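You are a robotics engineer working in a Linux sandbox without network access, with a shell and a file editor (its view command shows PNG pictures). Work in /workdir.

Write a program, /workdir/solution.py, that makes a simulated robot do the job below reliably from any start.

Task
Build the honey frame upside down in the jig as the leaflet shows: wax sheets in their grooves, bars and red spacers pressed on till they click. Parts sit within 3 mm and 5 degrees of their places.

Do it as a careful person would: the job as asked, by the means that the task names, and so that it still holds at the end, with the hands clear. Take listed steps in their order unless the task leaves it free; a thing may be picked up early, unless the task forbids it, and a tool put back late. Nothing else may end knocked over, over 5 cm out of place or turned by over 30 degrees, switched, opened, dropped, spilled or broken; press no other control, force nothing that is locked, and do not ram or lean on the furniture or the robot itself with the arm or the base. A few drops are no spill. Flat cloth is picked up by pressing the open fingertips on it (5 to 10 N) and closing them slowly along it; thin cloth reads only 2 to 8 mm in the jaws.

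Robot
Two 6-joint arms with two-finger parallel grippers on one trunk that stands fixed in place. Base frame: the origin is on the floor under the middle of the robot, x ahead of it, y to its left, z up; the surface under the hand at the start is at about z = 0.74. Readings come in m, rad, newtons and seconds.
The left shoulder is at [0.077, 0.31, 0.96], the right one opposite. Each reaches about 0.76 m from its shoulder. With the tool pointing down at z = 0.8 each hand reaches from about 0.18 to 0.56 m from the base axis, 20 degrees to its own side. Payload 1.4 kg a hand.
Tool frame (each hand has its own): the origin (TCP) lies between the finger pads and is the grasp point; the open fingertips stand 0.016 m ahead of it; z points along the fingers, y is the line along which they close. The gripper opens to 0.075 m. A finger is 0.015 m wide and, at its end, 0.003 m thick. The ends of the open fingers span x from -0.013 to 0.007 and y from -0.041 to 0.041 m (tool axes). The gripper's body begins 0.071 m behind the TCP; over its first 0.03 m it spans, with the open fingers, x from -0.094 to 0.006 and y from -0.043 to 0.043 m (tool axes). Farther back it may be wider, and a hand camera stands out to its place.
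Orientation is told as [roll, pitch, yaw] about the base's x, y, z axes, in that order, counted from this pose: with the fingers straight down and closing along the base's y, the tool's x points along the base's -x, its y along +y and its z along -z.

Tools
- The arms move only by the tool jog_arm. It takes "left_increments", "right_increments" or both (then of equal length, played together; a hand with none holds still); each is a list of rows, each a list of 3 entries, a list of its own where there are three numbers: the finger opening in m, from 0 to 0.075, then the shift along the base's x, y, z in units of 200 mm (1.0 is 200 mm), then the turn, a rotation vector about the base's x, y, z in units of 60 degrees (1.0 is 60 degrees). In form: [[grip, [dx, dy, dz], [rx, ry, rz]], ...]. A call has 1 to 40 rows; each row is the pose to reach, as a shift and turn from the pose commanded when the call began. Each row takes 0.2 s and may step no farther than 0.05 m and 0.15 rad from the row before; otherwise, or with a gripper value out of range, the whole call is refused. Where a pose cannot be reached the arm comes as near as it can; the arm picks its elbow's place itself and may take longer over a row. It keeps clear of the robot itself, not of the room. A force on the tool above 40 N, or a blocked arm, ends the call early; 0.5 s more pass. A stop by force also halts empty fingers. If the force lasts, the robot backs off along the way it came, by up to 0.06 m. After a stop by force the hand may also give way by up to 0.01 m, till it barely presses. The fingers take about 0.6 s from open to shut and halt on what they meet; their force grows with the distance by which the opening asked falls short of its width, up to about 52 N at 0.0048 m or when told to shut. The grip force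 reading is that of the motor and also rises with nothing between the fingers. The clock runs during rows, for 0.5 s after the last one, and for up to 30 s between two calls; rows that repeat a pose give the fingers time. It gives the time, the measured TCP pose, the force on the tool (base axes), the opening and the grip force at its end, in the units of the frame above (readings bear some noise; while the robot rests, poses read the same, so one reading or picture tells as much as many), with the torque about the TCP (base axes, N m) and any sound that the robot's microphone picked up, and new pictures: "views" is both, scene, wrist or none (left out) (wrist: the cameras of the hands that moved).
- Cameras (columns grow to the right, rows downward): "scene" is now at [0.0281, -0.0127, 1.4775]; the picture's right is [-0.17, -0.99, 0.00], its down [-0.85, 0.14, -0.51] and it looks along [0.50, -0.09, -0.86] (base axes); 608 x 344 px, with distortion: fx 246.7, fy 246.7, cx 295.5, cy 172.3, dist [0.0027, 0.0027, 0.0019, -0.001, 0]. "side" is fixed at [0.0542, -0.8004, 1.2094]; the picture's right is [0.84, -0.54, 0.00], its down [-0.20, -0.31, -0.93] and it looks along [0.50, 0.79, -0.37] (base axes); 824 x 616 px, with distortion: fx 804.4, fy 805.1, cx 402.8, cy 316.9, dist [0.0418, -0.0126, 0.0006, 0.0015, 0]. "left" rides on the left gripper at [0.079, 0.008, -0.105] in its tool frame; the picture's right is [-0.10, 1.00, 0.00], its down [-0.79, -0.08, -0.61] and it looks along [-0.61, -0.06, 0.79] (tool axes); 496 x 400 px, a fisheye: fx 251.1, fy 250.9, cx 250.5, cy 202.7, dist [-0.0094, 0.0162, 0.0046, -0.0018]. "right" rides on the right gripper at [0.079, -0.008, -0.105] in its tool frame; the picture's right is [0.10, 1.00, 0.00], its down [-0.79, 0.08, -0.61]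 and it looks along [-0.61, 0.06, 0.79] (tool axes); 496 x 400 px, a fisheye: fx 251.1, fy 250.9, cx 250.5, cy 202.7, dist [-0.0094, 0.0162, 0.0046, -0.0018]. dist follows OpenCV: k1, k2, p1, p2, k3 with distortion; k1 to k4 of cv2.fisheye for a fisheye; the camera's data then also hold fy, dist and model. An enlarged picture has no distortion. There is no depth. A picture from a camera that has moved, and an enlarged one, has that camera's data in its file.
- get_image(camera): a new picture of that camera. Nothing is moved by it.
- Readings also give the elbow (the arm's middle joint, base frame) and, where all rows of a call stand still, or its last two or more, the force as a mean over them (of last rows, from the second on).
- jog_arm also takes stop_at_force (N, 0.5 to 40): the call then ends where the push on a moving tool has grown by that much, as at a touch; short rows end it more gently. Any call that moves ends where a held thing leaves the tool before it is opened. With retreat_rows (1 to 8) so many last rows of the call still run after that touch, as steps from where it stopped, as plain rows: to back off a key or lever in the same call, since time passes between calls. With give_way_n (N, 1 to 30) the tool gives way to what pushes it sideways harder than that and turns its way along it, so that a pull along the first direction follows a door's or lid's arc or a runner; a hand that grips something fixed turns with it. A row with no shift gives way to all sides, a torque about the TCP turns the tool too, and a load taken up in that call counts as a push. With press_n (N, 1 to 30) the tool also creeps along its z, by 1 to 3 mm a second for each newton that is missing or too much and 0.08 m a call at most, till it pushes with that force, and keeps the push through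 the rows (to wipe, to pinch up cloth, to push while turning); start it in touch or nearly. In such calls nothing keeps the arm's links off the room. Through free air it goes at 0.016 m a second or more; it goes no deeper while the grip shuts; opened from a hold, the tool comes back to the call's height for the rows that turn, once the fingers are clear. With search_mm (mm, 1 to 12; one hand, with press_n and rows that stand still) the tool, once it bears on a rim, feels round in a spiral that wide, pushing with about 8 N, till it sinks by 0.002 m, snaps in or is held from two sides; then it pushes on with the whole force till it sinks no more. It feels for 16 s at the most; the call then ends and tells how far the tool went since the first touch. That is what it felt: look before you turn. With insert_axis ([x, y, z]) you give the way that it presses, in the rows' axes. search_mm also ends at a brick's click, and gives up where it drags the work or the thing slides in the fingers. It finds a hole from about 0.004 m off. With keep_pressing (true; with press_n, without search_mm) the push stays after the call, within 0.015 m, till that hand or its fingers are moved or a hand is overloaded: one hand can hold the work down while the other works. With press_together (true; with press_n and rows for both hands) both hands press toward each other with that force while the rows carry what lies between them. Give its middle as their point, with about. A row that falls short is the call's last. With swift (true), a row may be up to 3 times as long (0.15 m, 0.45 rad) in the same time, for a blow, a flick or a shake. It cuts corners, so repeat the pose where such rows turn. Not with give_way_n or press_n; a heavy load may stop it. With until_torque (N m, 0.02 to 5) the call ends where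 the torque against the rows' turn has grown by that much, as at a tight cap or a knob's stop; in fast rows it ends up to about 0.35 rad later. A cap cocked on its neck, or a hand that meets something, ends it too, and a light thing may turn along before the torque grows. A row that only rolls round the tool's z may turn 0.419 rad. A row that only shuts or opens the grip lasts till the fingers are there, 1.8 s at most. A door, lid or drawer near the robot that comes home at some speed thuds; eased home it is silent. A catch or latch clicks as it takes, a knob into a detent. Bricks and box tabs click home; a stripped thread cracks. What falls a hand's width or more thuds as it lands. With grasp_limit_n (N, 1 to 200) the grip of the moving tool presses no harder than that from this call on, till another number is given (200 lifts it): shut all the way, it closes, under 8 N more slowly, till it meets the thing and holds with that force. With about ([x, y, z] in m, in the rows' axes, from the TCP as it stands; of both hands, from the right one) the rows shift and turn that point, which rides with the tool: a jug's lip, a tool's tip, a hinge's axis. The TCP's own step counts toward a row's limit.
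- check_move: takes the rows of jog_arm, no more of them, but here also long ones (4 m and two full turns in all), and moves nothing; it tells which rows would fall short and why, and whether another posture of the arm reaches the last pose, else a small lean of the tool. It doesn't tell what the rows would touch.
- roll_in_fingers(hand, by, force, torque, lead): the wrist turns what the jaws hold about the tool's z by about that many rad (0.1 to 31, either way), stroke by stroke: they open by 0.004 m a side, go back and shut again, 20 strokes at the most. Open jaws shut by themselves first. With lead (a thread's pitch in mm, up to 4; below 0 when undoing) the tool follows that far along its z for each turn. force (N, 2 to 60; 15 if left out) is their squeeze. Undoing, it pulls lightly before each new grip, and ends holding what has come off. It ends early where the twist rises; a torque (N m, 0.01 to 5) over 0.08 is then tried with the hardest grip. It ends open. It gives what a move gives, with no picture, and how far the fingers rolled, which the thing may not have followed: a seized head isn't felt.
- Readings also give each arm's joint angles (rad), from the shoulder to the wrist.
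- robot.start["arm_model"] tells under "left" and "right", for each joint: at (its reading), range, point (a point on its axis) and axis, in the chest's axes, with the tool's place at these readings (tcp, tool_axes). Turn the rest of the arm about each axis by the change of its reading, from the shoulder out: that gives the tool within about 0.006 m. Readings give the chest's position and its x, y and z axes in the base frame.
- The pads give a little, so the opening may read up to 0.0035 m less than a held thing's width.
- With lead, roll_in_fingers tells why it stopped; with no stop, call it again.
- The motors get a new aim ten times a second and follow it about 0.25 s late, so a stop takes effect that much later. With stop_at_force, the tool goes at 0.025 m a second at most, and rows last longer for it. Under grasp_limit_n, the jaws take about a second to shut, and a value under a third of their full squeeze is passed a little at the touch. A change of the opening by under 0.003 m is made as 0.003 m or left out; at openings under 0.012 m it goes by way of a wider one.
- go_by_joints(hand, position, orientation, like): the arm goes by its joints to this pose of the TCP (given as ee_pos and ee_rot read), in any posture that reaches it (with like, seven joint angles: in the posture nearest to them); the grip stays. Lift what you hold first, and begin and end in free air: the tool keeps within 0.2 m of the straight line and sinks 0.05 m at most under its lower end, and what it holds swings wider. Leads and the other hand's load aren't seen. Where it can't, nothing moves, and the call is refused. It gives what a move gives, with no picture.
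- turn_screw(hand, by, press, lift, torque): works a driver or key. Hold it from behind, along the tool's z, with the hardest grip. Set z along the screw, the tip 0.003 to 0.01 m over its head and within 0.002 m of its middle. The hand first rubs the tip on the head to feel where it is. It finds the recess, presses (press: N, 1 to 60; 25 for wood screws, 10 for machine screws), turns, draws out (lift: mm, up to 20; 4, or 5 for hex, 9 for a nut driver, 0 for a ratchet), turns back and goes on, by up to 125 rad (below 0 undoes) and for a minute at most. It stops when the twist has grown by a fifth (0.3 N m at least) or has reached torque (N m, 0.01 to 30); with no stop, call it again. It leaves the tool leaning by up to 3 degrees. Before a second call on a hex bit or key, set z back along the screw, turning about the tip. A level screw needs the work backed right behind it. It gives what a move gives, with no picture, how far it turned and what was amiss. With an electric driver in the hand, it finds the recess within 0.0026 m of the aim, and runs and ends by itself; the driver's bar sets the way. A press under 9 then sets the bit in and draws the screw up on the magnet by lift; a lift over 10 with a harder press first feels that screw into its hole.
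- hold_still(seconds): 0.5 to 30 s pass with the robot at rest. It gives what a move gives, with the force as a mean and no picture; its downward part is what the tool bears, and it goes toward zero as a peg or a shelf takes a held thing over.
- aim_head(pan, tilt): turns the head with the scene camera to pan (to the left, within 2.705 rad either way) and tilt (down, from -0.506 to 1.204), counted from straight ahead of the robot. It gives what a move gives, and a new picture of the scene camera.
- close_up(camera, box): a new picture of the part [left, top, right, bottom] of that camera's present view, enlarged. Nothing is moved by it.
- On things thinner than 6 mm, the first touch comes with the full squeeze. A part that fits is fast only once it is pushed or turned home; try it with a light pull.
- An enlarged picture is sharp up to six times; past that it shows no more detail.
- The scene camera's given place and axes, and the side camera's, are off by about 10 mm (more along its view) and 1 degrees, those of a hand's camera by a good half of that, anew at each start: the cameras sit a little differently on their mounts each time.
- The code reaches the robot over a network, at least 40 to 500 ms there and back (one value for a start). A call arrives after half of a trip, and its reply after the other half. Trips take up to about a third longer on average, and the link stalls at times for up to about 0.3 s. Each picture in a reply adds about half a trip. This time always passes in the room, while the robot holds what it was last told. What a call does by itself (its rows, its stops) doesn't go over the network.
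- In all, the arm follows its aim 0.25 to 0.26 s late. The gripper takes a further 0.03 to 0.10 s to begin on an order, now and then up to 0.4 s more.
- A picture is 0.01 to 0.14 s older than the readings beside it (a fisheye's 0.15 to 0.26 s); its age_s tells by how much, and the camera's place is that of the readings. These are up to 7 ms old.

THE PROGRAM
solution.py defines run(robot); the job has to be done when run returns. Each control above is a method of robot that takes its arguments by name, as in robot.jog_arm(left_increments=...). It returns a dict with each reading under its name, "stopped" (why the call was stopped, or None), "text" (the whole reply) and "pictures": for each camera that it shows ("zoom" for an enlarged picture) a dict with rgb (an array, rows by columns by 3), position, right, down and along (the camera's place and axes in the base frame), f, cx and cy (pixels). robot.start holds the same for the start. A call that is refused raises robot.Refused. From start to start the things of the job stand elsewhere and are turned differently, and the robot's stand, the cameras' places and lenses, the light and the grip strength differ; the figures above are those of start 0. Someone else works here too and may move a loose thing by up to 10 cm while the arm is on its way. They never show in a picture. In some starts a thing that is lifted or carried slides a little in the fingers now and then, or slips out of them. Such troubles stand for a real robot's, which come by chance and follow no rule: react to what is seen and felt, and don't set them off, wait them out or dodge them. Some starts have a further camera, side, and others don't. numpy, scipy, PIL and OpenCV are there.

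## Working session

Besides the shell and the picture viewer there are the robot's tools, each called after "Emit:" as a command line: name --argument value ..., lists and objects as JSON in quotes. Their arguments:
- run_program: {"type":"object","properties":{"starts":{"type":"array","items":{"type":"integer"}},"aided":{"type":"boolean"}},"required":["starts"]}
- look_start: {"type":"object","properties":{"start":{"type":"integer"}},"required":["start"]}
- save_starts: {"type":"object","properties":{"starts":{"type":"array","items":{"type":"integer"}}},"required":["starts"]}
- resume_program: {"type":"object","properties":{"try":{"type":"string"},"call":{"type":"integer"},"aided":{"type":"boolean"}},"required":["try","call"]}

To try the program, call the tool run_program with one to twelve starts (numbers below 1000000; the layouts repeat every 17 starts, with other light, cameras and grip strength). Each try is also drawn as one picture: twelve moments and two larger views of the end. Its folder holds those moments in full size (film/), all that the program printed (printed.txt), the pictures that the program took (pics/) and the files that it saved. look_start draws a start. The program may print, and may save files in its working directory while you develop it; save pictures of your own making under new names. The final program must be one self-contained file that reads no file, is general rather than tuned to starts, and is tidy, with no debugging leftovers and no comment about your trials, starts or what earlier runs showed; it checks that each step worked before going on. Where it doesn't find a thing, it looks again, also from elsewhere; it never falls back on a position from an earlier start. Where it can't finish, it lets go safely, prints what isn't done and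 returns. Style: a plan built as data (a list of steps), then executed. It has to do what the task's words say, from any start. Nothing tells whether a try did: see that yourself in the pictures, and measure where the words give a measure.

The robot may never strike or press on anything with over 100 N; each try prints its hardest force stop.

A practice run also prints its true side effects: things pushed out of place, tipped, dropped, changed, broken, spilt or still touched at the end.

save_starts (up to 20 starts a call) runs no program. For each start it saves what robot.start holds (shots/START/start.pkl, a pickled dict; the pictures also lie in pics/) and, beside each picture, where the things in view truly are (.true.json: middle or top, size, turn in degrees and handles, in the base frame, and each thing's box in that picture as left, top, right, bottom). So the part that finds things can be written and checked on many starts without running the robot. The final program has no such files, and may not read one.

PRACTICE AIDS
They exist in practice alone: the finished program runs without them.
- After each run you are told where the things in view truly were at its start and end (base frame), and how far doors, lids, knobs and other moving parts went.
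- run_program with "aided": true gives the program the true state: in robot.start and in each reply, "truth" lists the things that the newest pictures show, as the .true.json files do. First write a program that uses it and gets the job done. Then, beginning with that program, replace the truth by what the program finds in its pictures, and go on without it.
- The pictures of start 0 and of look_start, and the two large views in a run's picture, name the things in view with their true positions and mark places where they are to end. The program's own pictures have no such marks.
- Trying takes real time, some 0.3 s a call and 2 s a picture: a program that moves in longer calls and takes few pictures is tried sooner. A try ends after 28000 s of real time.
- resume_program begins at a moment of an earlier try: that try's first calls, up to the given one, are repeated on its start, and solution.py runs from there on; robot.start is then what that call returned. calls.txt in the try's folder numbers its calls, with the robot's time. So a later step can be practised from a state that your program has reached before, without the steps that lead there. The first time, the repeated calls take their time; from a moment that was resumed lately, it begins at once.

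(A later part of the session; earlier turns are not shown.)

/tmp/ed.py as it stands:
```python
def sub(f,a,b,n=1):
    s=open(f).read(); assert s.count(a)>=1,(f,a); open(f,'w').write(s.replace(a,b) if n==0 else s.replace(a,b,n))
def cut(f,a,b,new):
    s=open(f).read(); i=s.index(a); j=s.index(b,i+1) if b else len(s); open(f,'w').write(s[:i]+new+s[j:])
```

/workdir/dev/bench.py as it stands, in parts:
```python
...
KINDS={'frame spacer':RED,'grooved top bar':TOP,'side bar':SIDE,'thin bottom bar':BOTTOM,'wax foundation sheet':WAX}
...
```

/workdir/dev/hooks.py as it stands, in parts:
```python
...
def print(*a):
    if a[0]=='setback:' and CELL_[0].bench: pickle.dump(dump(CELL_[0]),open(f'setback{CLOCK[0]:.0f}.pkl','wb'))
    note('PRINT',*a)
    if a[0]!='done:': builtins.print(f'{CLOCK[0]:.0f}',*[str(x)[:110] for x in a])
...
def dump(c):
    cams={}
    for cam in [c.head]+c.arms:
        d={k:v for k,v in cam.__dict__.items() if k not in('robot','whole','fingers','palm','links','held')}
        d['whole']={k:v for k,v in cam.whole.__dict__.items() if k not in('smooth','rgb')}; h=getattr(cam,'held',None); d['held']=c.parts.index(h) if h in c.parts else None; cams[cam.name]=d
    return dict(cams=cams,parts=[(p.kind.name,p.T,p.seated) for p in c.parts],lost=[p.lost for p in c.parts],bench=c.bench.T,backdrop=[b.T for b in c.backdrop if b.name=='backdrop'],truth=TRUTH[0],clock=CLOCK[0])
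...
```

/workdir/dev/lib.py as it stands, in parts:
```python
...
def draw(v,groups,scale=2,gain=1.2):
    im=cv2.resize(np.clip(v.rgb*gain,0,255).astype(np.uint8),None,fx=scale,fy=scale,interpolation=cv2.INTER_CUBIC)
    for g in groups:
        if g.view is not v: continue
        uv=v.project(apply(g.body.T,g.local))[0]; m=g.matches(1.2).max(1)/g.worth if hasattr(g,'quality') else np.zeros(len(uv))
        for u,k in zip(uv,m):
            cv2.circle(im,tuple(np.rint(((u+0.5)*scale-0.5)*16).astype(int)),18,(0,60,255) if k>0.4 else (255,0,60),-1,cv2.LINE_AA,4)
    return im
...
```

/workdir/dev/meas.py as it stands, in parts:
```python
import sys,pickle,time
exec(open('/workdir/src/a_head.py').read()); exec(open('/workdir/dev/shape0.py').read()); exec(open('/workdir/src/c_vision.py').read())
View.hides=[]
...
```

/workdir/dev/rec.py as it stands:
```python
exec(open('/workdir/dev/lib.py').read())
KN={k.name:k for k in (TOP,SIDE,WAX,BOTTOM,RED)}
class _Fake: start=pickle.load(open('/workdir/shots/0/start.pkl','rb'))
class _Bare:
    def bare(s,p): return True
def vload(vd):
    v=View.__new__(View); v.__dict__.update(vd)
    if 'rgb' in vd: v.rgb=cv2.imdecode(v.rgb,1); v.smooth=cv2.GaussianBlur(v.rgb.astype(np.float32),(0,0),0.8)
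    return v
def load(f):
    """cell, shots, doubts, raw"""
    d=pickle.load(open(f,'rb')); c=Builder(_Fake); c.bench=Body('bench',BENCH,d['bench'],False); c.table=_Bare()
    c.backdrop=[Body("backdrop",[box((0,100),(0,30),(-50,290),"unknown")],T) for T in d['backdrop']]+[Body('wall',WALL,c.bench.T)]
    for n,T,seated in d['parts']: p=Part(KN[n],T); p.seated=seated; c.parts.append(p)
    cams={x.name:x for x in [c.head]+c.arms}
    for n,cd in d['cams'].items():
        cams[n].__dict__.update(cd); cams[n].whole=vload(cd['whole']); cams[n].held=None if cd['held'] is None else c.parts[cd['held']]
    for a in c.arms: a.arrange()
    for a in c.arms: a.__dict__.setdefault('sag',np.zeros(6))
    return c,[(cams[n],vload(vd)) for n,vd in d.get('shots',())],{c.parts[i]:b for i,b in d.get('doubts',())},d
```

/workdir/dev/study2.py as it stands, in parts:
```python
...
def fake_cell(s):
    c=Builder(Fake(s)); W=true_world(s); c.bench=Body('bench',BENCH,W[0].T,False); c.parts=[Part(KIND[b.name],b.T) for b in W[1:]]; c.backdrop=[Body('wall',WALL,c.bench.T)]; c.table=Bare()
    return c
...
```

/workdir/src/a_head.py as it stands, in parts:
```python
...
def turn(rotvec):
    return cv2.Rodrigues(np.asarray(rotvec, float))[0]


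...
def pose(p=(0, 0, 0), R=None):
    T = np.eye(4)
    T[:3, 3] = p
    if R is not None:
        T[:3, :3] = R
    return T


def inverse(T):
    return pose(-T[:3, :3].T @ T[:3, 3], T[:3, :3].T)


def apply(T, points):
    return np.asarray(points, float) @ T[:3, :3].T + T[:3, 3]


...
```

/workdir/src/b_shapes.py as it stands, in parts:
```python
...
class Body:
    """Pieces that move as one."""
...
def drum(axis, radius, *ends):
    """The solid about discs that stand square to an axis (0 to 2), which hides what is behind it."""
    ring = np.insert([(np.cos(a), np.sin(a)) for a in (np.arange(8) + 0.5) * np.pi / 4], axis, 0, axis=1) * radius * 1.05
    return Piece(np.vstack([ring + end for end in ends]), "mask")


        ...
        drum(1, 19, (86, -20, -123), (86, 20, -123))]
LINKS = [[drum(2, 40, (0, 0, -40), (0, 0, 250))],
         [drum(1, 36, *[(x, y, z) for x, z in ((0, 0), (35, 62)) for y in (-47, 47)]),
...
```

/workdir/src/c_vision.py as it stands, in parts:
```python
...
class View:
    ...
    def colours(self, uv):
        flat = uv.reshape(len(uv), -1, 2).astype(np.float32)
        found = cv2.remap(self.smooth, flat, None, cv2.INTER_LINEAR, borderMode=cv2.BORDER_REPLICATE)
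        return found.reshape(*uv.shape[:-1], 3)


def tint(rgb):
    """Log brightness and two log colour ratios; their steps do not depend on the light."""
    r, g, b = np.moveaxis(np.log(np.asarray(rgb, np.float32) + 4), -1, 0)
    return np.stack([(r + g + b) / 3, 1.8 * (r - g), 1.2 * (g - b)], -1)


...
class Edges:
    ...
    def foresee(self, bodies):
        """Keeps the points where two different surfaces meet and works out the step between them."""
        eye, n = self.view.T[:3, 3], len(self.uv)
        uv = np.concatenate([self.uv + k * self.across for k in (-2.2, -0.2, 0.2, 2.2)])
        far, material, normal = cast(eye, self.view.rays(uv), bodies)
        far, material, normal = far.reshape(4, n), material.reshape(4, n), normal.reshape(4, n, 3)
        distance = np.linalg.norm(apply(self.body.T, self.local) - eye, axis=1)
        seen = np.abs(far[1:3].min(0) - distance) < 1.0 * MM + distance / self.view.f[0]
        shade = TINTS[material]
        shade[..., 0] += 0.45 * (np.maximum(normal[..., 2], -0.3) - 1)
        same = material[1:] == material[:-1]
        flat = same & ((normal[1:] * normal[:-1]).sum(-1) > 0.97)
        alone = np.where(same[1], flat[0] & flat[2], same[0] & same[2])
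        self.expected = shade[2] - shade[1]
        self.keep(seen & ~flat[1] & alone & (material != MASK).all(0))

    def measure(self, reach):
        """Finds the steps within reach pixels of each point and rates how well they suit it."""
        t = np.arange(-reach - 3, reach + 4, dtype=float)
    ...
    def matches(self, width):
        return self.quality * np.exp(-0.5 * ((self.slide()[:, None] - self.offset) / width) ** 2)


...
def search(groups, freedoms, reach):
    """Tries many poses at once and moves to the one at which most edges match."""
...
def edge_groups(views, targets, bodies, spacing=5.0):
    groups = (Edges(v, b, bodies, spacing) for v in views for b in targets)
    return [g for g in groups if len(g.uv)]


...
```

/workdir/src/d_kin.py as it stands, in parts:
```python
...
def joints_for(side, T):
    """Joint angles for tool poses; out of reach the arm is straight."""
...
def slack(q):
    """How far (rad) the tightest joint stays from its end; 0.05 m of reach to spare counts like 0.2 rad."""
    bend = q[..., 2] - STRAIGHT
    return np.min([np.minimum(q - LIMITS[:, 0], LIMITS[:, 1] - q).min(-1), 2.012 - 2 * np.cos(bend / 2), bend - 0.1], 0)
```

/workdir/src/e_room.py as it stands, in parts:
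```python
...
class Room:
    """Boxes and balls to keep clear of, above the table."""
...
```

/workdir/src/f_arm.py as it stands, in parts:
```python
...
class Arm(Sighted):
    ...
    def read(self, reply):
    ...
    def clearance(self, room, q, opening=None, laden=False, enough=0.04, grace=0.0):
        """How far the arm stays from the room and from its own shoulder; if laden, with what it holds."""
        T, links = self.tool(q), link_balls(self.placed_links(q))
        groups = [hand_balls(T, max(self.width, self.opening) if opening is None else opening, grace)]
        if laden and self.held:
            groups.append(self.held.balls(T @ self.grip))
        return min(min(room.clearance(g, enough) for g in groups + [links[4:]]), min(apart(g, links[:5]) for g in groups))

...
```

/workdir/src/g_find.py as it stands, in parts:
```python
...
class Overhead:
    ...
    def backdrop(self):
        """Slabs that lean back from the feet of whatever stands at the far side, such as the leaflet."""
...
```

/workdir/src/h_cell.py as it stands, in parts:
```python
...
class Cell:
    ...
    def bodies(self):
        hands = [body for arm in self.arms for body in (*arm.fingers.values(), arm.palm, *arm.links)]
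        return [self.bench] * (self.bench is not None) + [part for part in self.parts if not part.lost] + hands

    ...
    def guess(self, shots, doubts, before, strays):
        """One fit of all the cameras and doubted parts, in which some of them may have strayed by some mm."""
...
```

```bash
cd /workdir; cat dev/see.py; python3 -c "
import cv2,numpy as np
a=[cv2.imread(f'runs/028_start43/v0{k}.jpg') for k in (27,28)]
print([x.shape for x in a])
w=max(x.shape[1] for x in a)
im=np.vstack([np.pad(x,((0,0),(0,w-x.shape[1]),(0,0))) for x in a])
cv2.imwrite('/tmp/o.png',im)"
```

```text
# replays looks and draws them: see.py run_startS/vNNN ...
import sys; ARGS=sys.argv[1:]
src=open('/workdir/dev/bench.py').read().split("if __name__")[0]; exec(src)
rows=[]
_g=Cell.guess
def g(self,shots,doubts,before,strays):
    r=_g(self,shots,doubts,before,strays); print('   ',{k.name:v for k,v in strays.items()},f'odds {r.odds:.1f}',{k.name:round(float(v),2) for k,v in r.ratings.items()},[terr(self,RAW,p).round(1) for p in doubts if terr(self,RAW,p) is not None]); return r
Cell.guess=g
for a in ARGS:
    c,sh,db,RAW=load(f'/workdir/runs/{a}.pkl'); print(a,RAW['clock'],[terr(c,RAW,p) for p in db]); c.look(sh,db)
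    G=edge_groups([v for _,v in sh],[c.bench]+[p for p in c.parts if p.seated or p in db],c.bodies())
    for x in G: x.measure(7)
    ims=[draw(v,G,1,1.1) for _,v in sh]; rows.append(np.hstack([np.pad(i,((0,496-i.shape[0]),(0,0),(0,0))) for i in ims]))
tile(rows,1,'/tmp/o.png')
[(496, 1104, 3), (496, 1600, 3)]
```

View /tmp/o.png

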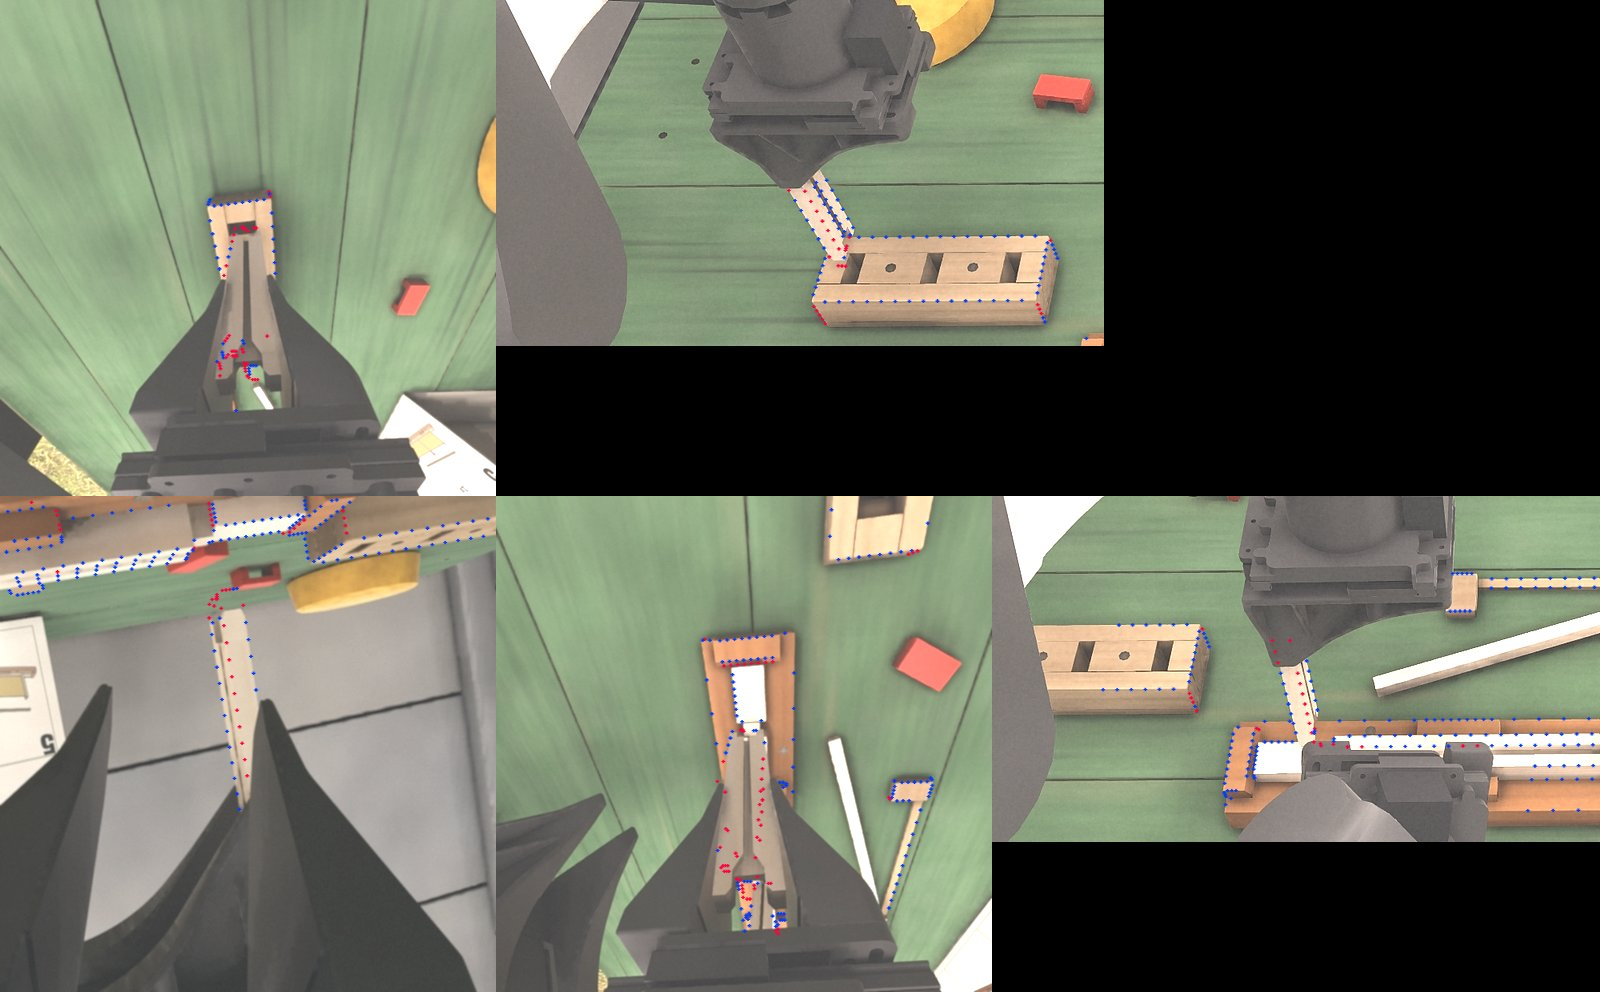

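```bash
cd /workdir; cat dev/bench.py; python3 dev/see.py 028_start43/v027 028_start43/v028 028_start43/v029
```

```text
# replays recorded looks and compares the fitted parts with the truth
exec(open('/workdir/dev/rec.py').read())
KINDS={'frame spacer':RED,'grooved top bar':TOP,'side bar':SIDE,'thin bottom bar':BOTTOM,'wax foundation sheet':WAX}
def terr(c,raw,p):
    th=[t for t in (raw['truth'] or []) if KINDS.get(t['name']) is p.kind]
    if not th: return None
    y0=round((c.bench.T[1,3]+0.03)/0.05)*0.05-0.03; m=apply(inverse(c.bench.T),p.middle())
    t=min(th,key=lambda t:np.linalg.norm(np.array(t['centre'])-(0.465,y0,.74)-m))
    R=(inverse(c.bench.T)@p.T)[:3,:3]; yaw=np.degrees(np.arctan2(R[1,0],R[0,0]))
    return np.r_[(m-(np.array(t['centre'])-(0.465,y0,.74)))*1e3,(yaw-t['yaw']+180)%180-90,np.degrees(np.arccos(min(R[2,2],1)))-t['tilt']]
def one(f):
    c,sh,db,raw=load(f); t=time.process_time(); eyes=[cam.eye() for cam,_ in sh]
    found=c.look(sh,db); t=time.process_time()-t
    return [(f.split('runs/')[1][:-4],p.name,'held' if c.holder(p) else 'loose',(found[p] if isinstance(found,dict) else 1) if p in found else 0,terr(c,raw,p),t,[np.linalg.norm(gap(e,cam.eye())[:3])*1e3 for e,(cam,_) in zip(eyes,sh)]) for p in db]
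if __name__=='__main__':
    from multiprocessing import Pool
    fs=sorted(f for pat in sys.argv[2:] for f in glob.glob(f'/workdir/runs/{pat}/v*.pkl'))
    R=[r for rs in Pool(2).map(one,fs,4) for r in rs]; pickle.dump(R,open(sys.argv[1],'wb'))
    print(len(R),'looks, mean time',round(np.mean([r[5] for r in R]),2))
    for k in KINDS.values():
        for h in ('loose','held'):
            E=np.array([r[4] for r in R if r[1]==k.name and r[2]==h and r[3] and r[4] is not None])
            if len(E): print(f'{k.name:11s}{h:6s}{len(E):4d} med',np.median(E,0).round(1),'p90',np.percentile(np.abs(E),90,axis=0).round(1))
    for r in R:
        if not r[3] or (r[4] is not None and (np.linalg.norm(r[4][:3])>4.5 or abs(r[4][3])>5)): print(r[0],r[1],r[2],round(r[3],2),None if r[4] is None else r[4].round(1),np.round(r[6]))
028_start43/v027 441.7 [array([ 0.06, -0.23,  0.75, -0.42,  0.67])]
    {} odds -3.5 {'left': 0.68, 'scene': 0.8, 'side bar': 0.16} [array([-0.3, -0.5,  2.6, -0.5,  0.8])]
    {'side bar': 3} odds 8.4 {'left': 0.69, 'scene': 0.8, 'side bar': 0.31} [array([-1.6, -1.3, -6.5, -0.4,  5.2])]
    {'side bar': 8} odds 8.6 {'left': 0.69, 'scene': 0.8, 'side bar': 0.26} [array([ -1.5,  -1.5, -10. ,  -2. ,   6.5])]
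028_start43/v028 454.9 [array([ -3.56,  -2.74, -11.34,  -2.01,  -0.46])]
    {} odds 195.5 {'right': 0.83, 'left': 0.75, 'scene': 0.82, 'side bar': 0.29} [array([-4.2, -1. , -6.5, -1.1, -2.7])]
    {'side bar': 3} odds 193.0 {'right': 0.83, 'left': 0.74, 'scene': 0.82, 'side bar': 0.29} [array([-4.3, -1. , -6.5, -0.9, -2.8])]
    {'side bar': 8} odds 194.5 {'right': 0.83, 'left': 0.75, 'scene': 0.82, 'side bar': 0.28} [array([-4.3, -1. , -6.5, -0.8, -2.8])]
028_start43/v029 468.4 [array([-4.14,  0.99, -6.67, -0.79, -1.92])]
    {} odds 174.0 {'right': 0.8, 'left': 0.73, 'scene': 0.83, 'side bar': 0.24} [array([-4.1,  0. , -7.2, -0.7, -1.9])]
    {'side bar': 3} odds 173.7 {'right': 0.8, 'left': 0.73, 'scene': 0.83, 'side bar': 0.26} [array([-4.2,  0. , -7.4, -0.4, -1.9])]
    {'side bar': 8} odds 173.0 {'right': 0.8, 'left': 0.73, 'scene': 0.83, 'side bar': 0.25} [array([-3.9,  0.1, -7.5, -0.2, -1.7])]
```

```bash
cd /workdir; cat > /tmp/t1.py <<'E'
exec(open('/workdir/dev/rec.py').read())
c,sh,db,raw=load('/workdir/runs/028_start43/v027.pkl')
p=list(db)[0]
for cam,v in sh: v.T=cam.eye()
c.guess(sh,{}, {t:t.T for t in c.bodies()+[v for _,v in sh]}, {})
G=edge_groups([v for _,v in sh],[p],c.bodies())
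for g in G: g.measure(7)
a=draw(sh[0][1],G,4,1.5)[800:1700,700:1300]; b=draw(sh[1][1],G,4,1.0)[500:1400,1000:1600]
cv2.imwrite('/tmp/o.png',np.hstack([a,np.pad(b,((0,a.shape[0]-b.shape[0]),(0,0),(0,0)))])[...,::-1])
g=G[0]; v=g.view
m=g.matches(1.2).max(1)
for k in range(0,len(g.uv),3):
    t=tint(v.colours(np.array([[g.uv[k]-3*g.across[k],g.uv[k]+3*g.across[k]]])))[0]
    print(g.uv[k].round(),(g.local[k]*1e3).round(),'exp',g.expected[k],'obs',t[1]-t[0],'m',m[k].round(2))
E
python3 /tmp/t1.py
```

```text
[242. 363.] [ -2.  -0. 130.] exp [ 0.66  0.37 -0.15] obs [0.03 0.02 0.01] m 0.0
[249. 364.] [  1.  -2. 130.] exp [-0.66 -0.37  0.15] obs [ 0.57 -0.26  0.18] m 0.01
[248. 359.] [  1.   2. 130.] exp [0.45 0.   0.  ] obs [-0.27 -0.06 -0.04] m 0.0
[229. 249.] [-11.   5.  32.] exp [-0.01  0.18  0.12] obs [0.12 0.16 0.12] m 0.99
[226. 272.] [-11.   5.  65.] exp [-0.01  0.18  0.12] obs [0.3  0.14 0.12] m 0.22
[216. 354.] [-11.   5. 129.] exp [-0.88 -0.04 -0.05] obs [-0.12 -0.03 -0.01] m 0.04
[215. 384.] [-11.   1. 140.] exp [1.33 0.04 0.05] obs [-0.12 -0.01 -0.03] m 0.0
[223. 393.] [ -9.  -5. 140.] exp [-1.33 -0.04 -0.05] obs [ 0.11 -0.03  0.04] m 0.0
[218. 376.] [ -9.   5. 140.] exp [0.45 0.   0.  ] obs [-0.3  -0.04 -0.05] m 0.0
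[227. 386.] [ -7.  -1. 140.] exp [-0.19  0.    0.  ] obs [0. 0. 0.] m 0.0
[230. 391.] [ -7.  -5. 139.] exp [-1.14 -0.04 -0.05] obs [0.06 0.03 0.03] m 0.0
[229. 371.] [ -6.   5. 138.] exp [0.26 0.   0.  ] obs [-0.19 -0.03 -0.02] m 0.0
[261. 234.] [11.  5. 12.] exp [ 0.01 -0.18 -0.12] obs [-0.08 -0.13 -0.09] m 0.98
[263. 255.] [11.  5. 47.] exp [ 0.01 -0.18 -0.12] obs [-0.1  -0.14 -0.11] m 0.98
[268. 296.] [11.  5. 93.] exp [0.88 0.04 0.05] obs [0.44 0.11 0.06] m 0.42
[275. 348.] [ 11.   5. 128.] exp [0.89 0.04 0.05] obs [0.11 0.02 0.01] m 0.06
[278. 379.] [ 11.   1. 140.] exp [-1.34 -0.04 -0.05] obs [0.18 0.04 0.05] m 0.0
[273. 390.] [  9.  -5. 140.] exp [ 0.66  0.37 -0.15] obs [-0.48  0.24 -0.2 ] m 0.0
[272. 373.] [  9.   5. 140.] exp [-0.45  0.    0.  ] obs [0.38 0.07 0.05] m 0.0
[267. 384.] [  7.  -1. 140.] exp [0.19 0.   0.  ] obs [-0.27  0.19 -0.16] m 0.0
[264. 371.] [  6.   5. 139.] exp [-0.25  0.    0.  ] obs [-0.1   0.39 -0.17] m 0.24
[261. 378.] [  5.  -1. 137.] exp [ 0.47  0.37 -0.15] obs [-0.28  0.08 -0.08] m 0.0
[241. 237.] [-3.  5. 12.] exp [-0.01  0.18  0.12] obs [-0.39  0.03 -0.01] m 0.0
[233. 365.] [ -5.  -1. 130.] exp [0.18 0.   0.  ] obs [-0.46 -0.11 -0.08] m 0.0
[240. 361.] [ -3.  -5. 125.] exp [-0.39 -0.37  0.15] obs [-0.23 -0.05 -0.02] m 0.4
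[237. 345.] [ -3.   5. 125.] exp [0.18 0.   0.  ] obs [-0.27 -0.02 -0.02] m 0.0
[252. 235.] [ 5.  5. 12.] exp [ 0.01 -0.18 -0.12] obs [ 0.52 -0.    0.  ] m 0.0
[255. 360.] [  3.  -5. 125.] exp [ 0.38  0.37 -0.15] obs [0.2  0.04 0.02] m 0.2
[255. 347.] [  4.   5. 127.] exp [-0.17  0.    0.  ] obs [0.36 0.02 0.03] m 0.0
```

View /tmp/o.png

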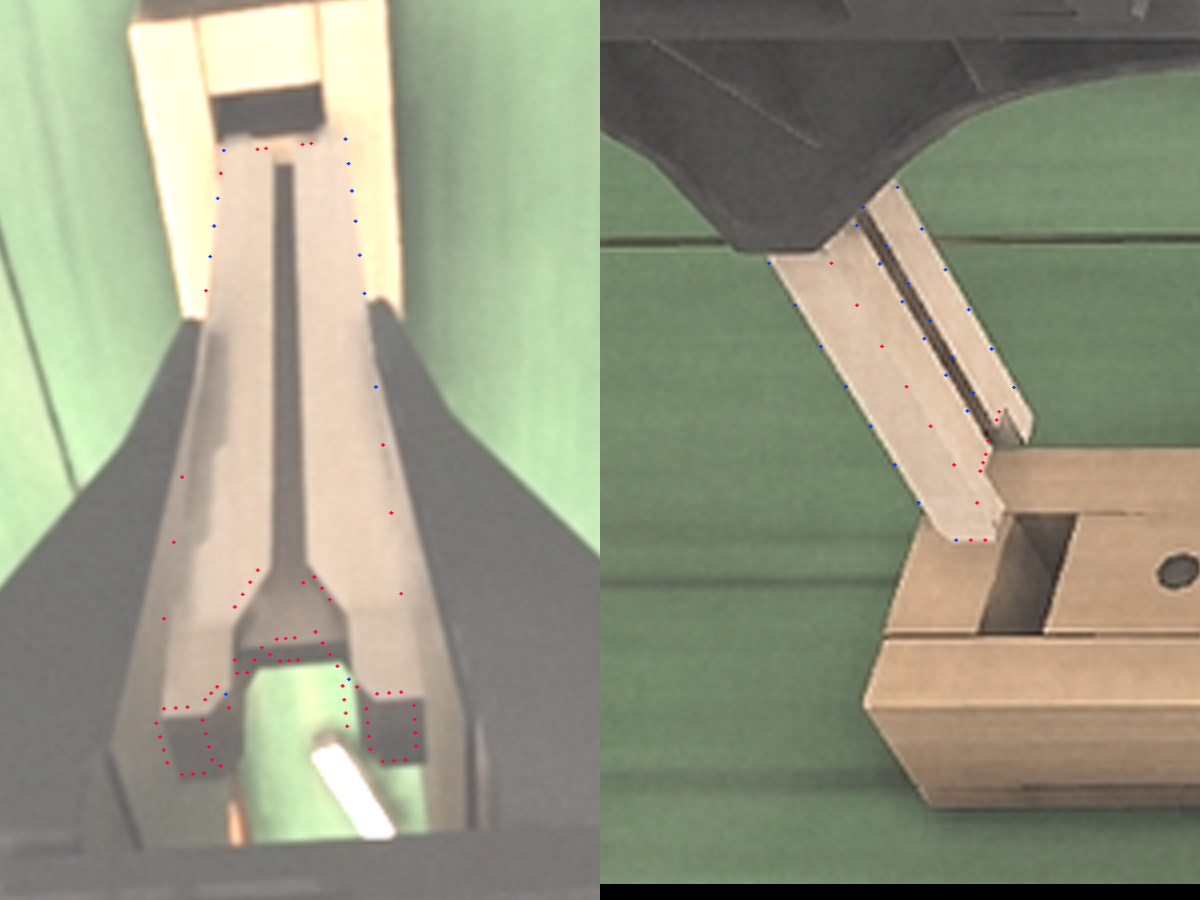

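```bash
cd /workdir; nproc; cat > /tmp/e1.py <<'E'
exec(open('/tmp/ed.py').read())
sub('src/c_vision.py','''        self.expected = shade[2] - shade[1]
''','''        self.expected = shade[2] - shade[1]
        for palm in (body for body in bodies if body.name == "palm" and isinstance(self.body, Part)):
            inside = apply(inverse(palm.T) @ self.body.T, self.local)
            self.expected[((inside > SHADE[0]) & (inside < SHADE[1])).all(1)] = np.nan
''')
sub('src/b_shapes.py','''LINKS = [[drum(2, 40''','''SHADE = np.array([(-95, -45, -100), (15, 45, -20)]) * MM    # colours cannot be foreseen so deep in the hand
LINKS = [[drum(2, 40''')
E
cat > /tmp/t2.py <<'E'
import sys; ARGS=sys.argv[1:]
exec(open('/workdir/dev/bench.py').read().split("if __name__")[0])
import re
fs=[]
for d in sorted(glob.glob('/workdir/runs/028_start*')):
    L=open(d+'/log.txt').read().split('\n')
    for i,l in enumerate(L):
        if 'lift done' in l:
            m=re.search(r' (v\d+) ',L[i-1])
            if m: fs.append(f'{d}/{m.group(1)}.pkl')
from multiprocessing import Pool
R=[r for rs in Pool(2).map(one,fs,4) for r in rs]; pickle.dump(R,open(ARGS[0],'wb'))
for k in KINDS.values():
    E=np.array([np.r_[r[4],r[3]] for r in R if r[1]==k.name and r[3] and r[4] is not None])
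    print(f'{k.name:11s}{len(E):4d} med',np.median(E,0).round(1),'p90',np.percentile(np.abs(E),90,axis=0).round(1),'rating p10',np.percentile(E[:,-1],10).round(2))
for r in R:
    if r[3]<0.35 or (r[4] is not None and (np.linalg.norm(r[4][:3])>4.5 or abs(r[4][3])>5)): print(r[0],r[1],r[2],round(r[3],2),None if r[4] is None else r[4].round(1))
E
python3 /tmp/t2.py /tmp/b0.pkl; python3 /tmp/e1.py;  python3 /tmp/t2.py /tmp/b1.pkl; python3 dev/see.py 028_start43/v027 028_start43/v028 028_start43/v029
```

```text
2
spacer       31 med [-0.  -0.1 -0.1  0.1  0.7  0.8] p90 [0.8 0.8 1.5 0.9 2.3 0.8] rating p10 0.5
top bar      13 med [-0.1 -0.2  0.5 -0.  -0.1  0.7] p90 [0.5 0.6 0.8 0.4 0.4 0.8] rating p10 0.66
side bar     34 med [-0.1 -0.6  0.3 -0.5  0.3  0.4] p90 [1.8 1.1 1.5 1.3 1.3 0.6] rating p10 0.27
bottom bar   10 med [-0.  -0.3  0.4  0.   0.5  0.8] p90 [0.5 0.6 1.  0.3 1.6 0.9] rating p10 0.76
wax sheet    20 med [ 0.6 -1.1 -0.4  0.3 -0.   0.7] p90 [1.5 2.  1.6 0.6 0.7 0.8] rating p10 0.63
028_start36/v016 side bar held 0.33 [ 0.3 -0.6  1.1 -0.8  0.6]
028_start37/v031 side bar held 0.85 [ 1.  -0.8  0.2 72.2 -0.9]
028_start37/v040 side bar held 0.3 [ 0.3 -1.2  1.4 -1.6  1.3]
028_start38/v012 side bar held 0.57 [ 5.1 -0.9 -0.7 -0.6  1.6]
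028_start39/v013 side bar held 0.28 [-0.3 -0.4  0.6 -0.5  0.4]
028_start39/v026 side bar held 0.24 [ 0.3 -0.4  0.5 -0.5  0.3]
028_start40/v021 side bar held 0.24 [-1.2 -1.6  0.8 -0.2 -0.3]
028_start40/v025 side bar held 0.22 [ 0.1 -0.4  0.3 -0.6  1.2]
028_start41/v021 side bar held 0.26 [-0.6 -1.   2.6 -0.4  0.6]
028_start42/v065 spacer held 0.49 [ 0.3 -1.3  0.6 63.4  0.5]
028_start43/v017 side bar held 0.32 [-0.5 -0.7 -0.1 -0.7  0.3]
028_start43/v027 side bar held 0.27 [ 1.3  2.   0.1 -1.3  2.5]
028_start43/v042 side bar held 0.67 [-0.3  0.6 -0.4 15.8 -0.1]
028_start44/v019 side bar held 0.35 [ 0.3  0.1  1.2 -0.7  0.4]
028_start45/v026 side bar held 0.3 [ 1.  -0.2  1.2 -1.2 -0.7]
spacer       31 med [-0.  -0.  -0.1  0.1  0.6  0.8] p90 [0.7 0.9 1.5 1.2 2.3 0.8] rating p10 0.5
top bar      13 med [-0.1 -0.2  0.5 -0.  -0.1  0.7] p90 [0.5 0.6 0.8 0.4 0.4 0.8] rating p10 0.66
side bar     34 med [ 0.2 -0.5  0.2 -0.5  0.3  0.5] p90 [1.6 1.  1.3 0.8 1.  0.6] rating p10 0.36
bottom bar   10 med [-0.  -0.3  0.4  0.   0.5  0.8] p90 [0.5 0.6 0.9 0.3 1.7 0.9] rating p10 0.76
wax sheet    20 med [ 0.5 -1.1 -0.3  0.2  0.   0.8] p90 [1.2 1.8 1.7 0.6 0.7 0.8] rating p10 0.63
028_start37/v031 side bar held 0.85 [ 1.  -0.8  0.1 72.2 -0.9]
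028_start38/v012 side bar held 0.58 [ 5.  -0.8 -0.6 -0.4  1.6]
028_start39/v013 side bar held 0.32 [-0.6 -0.7  0.2 -0.7  0.6]
028_start40/v021 side bar held 0.25 [-1.3 -1.6  0.8 -0.2 -0.3]
028_start42/v065 spacer held 0.49 [ 0.3 -1.3  0.6 64.1  0.5]
028_start43/v017 side bar held 0.33 [-0.5 -0.7  0.1 -0.6  0.3]
028_start43/v042 side bar held 0.67 [-0.3  0.6 -0.4 15.8 -0.1]
028_start43/v027 441.7 [array([ 0.06, -0.23,  0.75, -0.42,  0.67])]
    {} odds 48.7 {'left': 0.68, 'scene': 0.8, 'side bar': 0.58} [array([-0.1, -0.3,  1.3, -0.6,  0.3])]
028_start43/v028 454.9 [array([ -3.56,  -2.74, -11.34,  -2.01,  -0.46])]
    {} odds 203.4 {'right': 0.83, 'left': 0.75, 'scene': 0.82, 'side bar': 0.3} [array([-2.3, -0.5, -6.6, -1.3, -3. ])]
    {'side bar': 3} odds 205.0 {'right': 0.83, 'left': 0.75, 'scene': 0.82, 'side bar': 0.34} [array([-1.7, -0.4, -6.7, -1.1, -2.9])]
    {'side bar': 8} odds 203.5 {'right': 0.83, 'left': 0.75, 'scene': 0.82, 'side bar': 0.33} [array([-1.7, -0.4, -6.6, -1. , -2.9])]
028_start43/v029 468.4 [array([-4.14,  0.99, -6.67, -0.79, -1.92])]
    {} odds 183.4 {'right': 0.8, 'left': 0.73, 'scene': 0.83, 'side bar': 0.28} [array([-3.6,  0.1, -6. , -0.7, -2. ])]
    {'side bar': 3} odds 179.3 {'right': 0.8, 'left': 0.73, 'scene': 0.83, 'side bar': 0.25} [array([-3.7, -0.2, -4.5, -0.6, -1.7])]
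    {'side bar': 8} odds 177.8 {'right': 0.8, 'left': 0.73, 'scene': 0.83, 'side bar': 0.28} [array([-3.4, -0.1, -5. , -0.5, -1.7])]
```

```bash
cd /workdir; cat > /tmp/t3.py <<'E'
exec(open('/workdir/dev/study2.py').read().split("if __name__")[0])
c=fake_cell(11)
arm=c.arms[0]
TR=Body("trunk", [box((-200, 160), (-420, 420), (0, 190), "unknown"), box((-50, 50), (-60, 60), (0, 900), "unknown")], pose(Z * TABLE_Z), compact=False)
for p,yaw,lean in (((.24,.42,1.0),.6,0),((.26,.38,1.0),.38,-.2),((.27,.37,1.01),.32,-.25),((.27,.36,1.02),.28,-.3),((.28,.35,1.02),.22,-.3)):
    q=joints_for(1,pose(p,turn(Z*yaw)@turn(Y*lean)@DOWN))
    print(p,q.round(2),slack(q).round(2),[round(arm.clearance(Room([b]),q,enough=.1)*1e3) for b in (c.backdrop[0],TRUNK,TR)])
for k in range(17):
    s=pickle.load(open(f'/workdir/shots/{k}/start.pkl','rb')); print(k,s['left_ee_pos'],s['right_ee_pos'])
E
python3 /tmp/t3.py; ls shots/11/pics
```

```text
(0.24, 0.42, 1.0) [ 0.59 -0.04  0.22 -0.18 -0.    0.01] 0.14 [-32, 42, 42]
(0.26, 0.38, 1.0) [ 0.38 -0.23  0.36 -0.33 -0.   -0.  ] 0.29 [32, 40, 40]
(0.27, 0.37, 1.01) [ 0.32 -0.25  0.34 -0.34 -0.   -0.  ] 0.3 [44, 44, 44]
(0.27, 0.36, 1.02) [ 0.28 -0.3   0.34 -0.34  0.    0.  ] 0.3 [44, 44, 44]
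(0.28, 0.35, 1.02) [ 0.22 -0.27  0.32 -0.35 -0.   -0.  ] 0.31 [48, 48, 48]
0 [0.2727, 0.4488, 0.9619] [0.2976, -0.1502, 1.0142]
1 [0.2827, 0.4361, 0.9534] [0.3368, -0.2043, 0.9644]
2 [0.2412, 0.489, 0.9959] [0.2811, -0.4347, 0.9621]
3 [0.251, 0.4784, 1.006] [0.3136, -0.1117, 0.965]
4 [0.2651, 0.4613, 0.9628] [0.3012, -0.1433, 0.9648]
5 [0.2304, 0.5012, 1.0171] [0.2867, -0.4198, 0.9595]
6 [0.2702, 0.4564, 0.9623] [0.3015, -0.144, 0.9643]
7 [0.2383, 0.4897, 0.9628] [0.281, -0.4322, 0.9609]
8 [0.2458, 0.4831, 0.9954] [0.3157, -0.1057, 0.965]
9 [0.3505, 0.1851, 0.9647] [0.3188, -0.0965, 0.9645]
10 [0.2783, 0.4415, 0.9918] [0.3488, -0.1864, 0.9643]
11 [0.288, 0.4242, 0.9645] [0.2826, -0.1782, 1.003]
12 [0.273, 0.447, 0.9631] [0.3641, -0.2089, 0.9639]
13 [0.2582, 0.4721, 1.0212] [0.2518, -0.1026, 1.0126]
14 [0.2702, 0.456, 0.9627] [0.3049, -0.1351, 0.9642]
15 [0.2398, 0.4917, 0.9617] [0.2687, -0.0543, 1.0076]
16 [0.2691, 0.4565, 0.962] [0.3009, -0.1429, 1.0227]
000_left.json
000_left.png
000_left.true.json
000_right.json
000_right.png
000_right.true.json
000_scene.json
000_scene.png
000_scene.true.json
000_side.json
000_side.png
000_side.true.json
```

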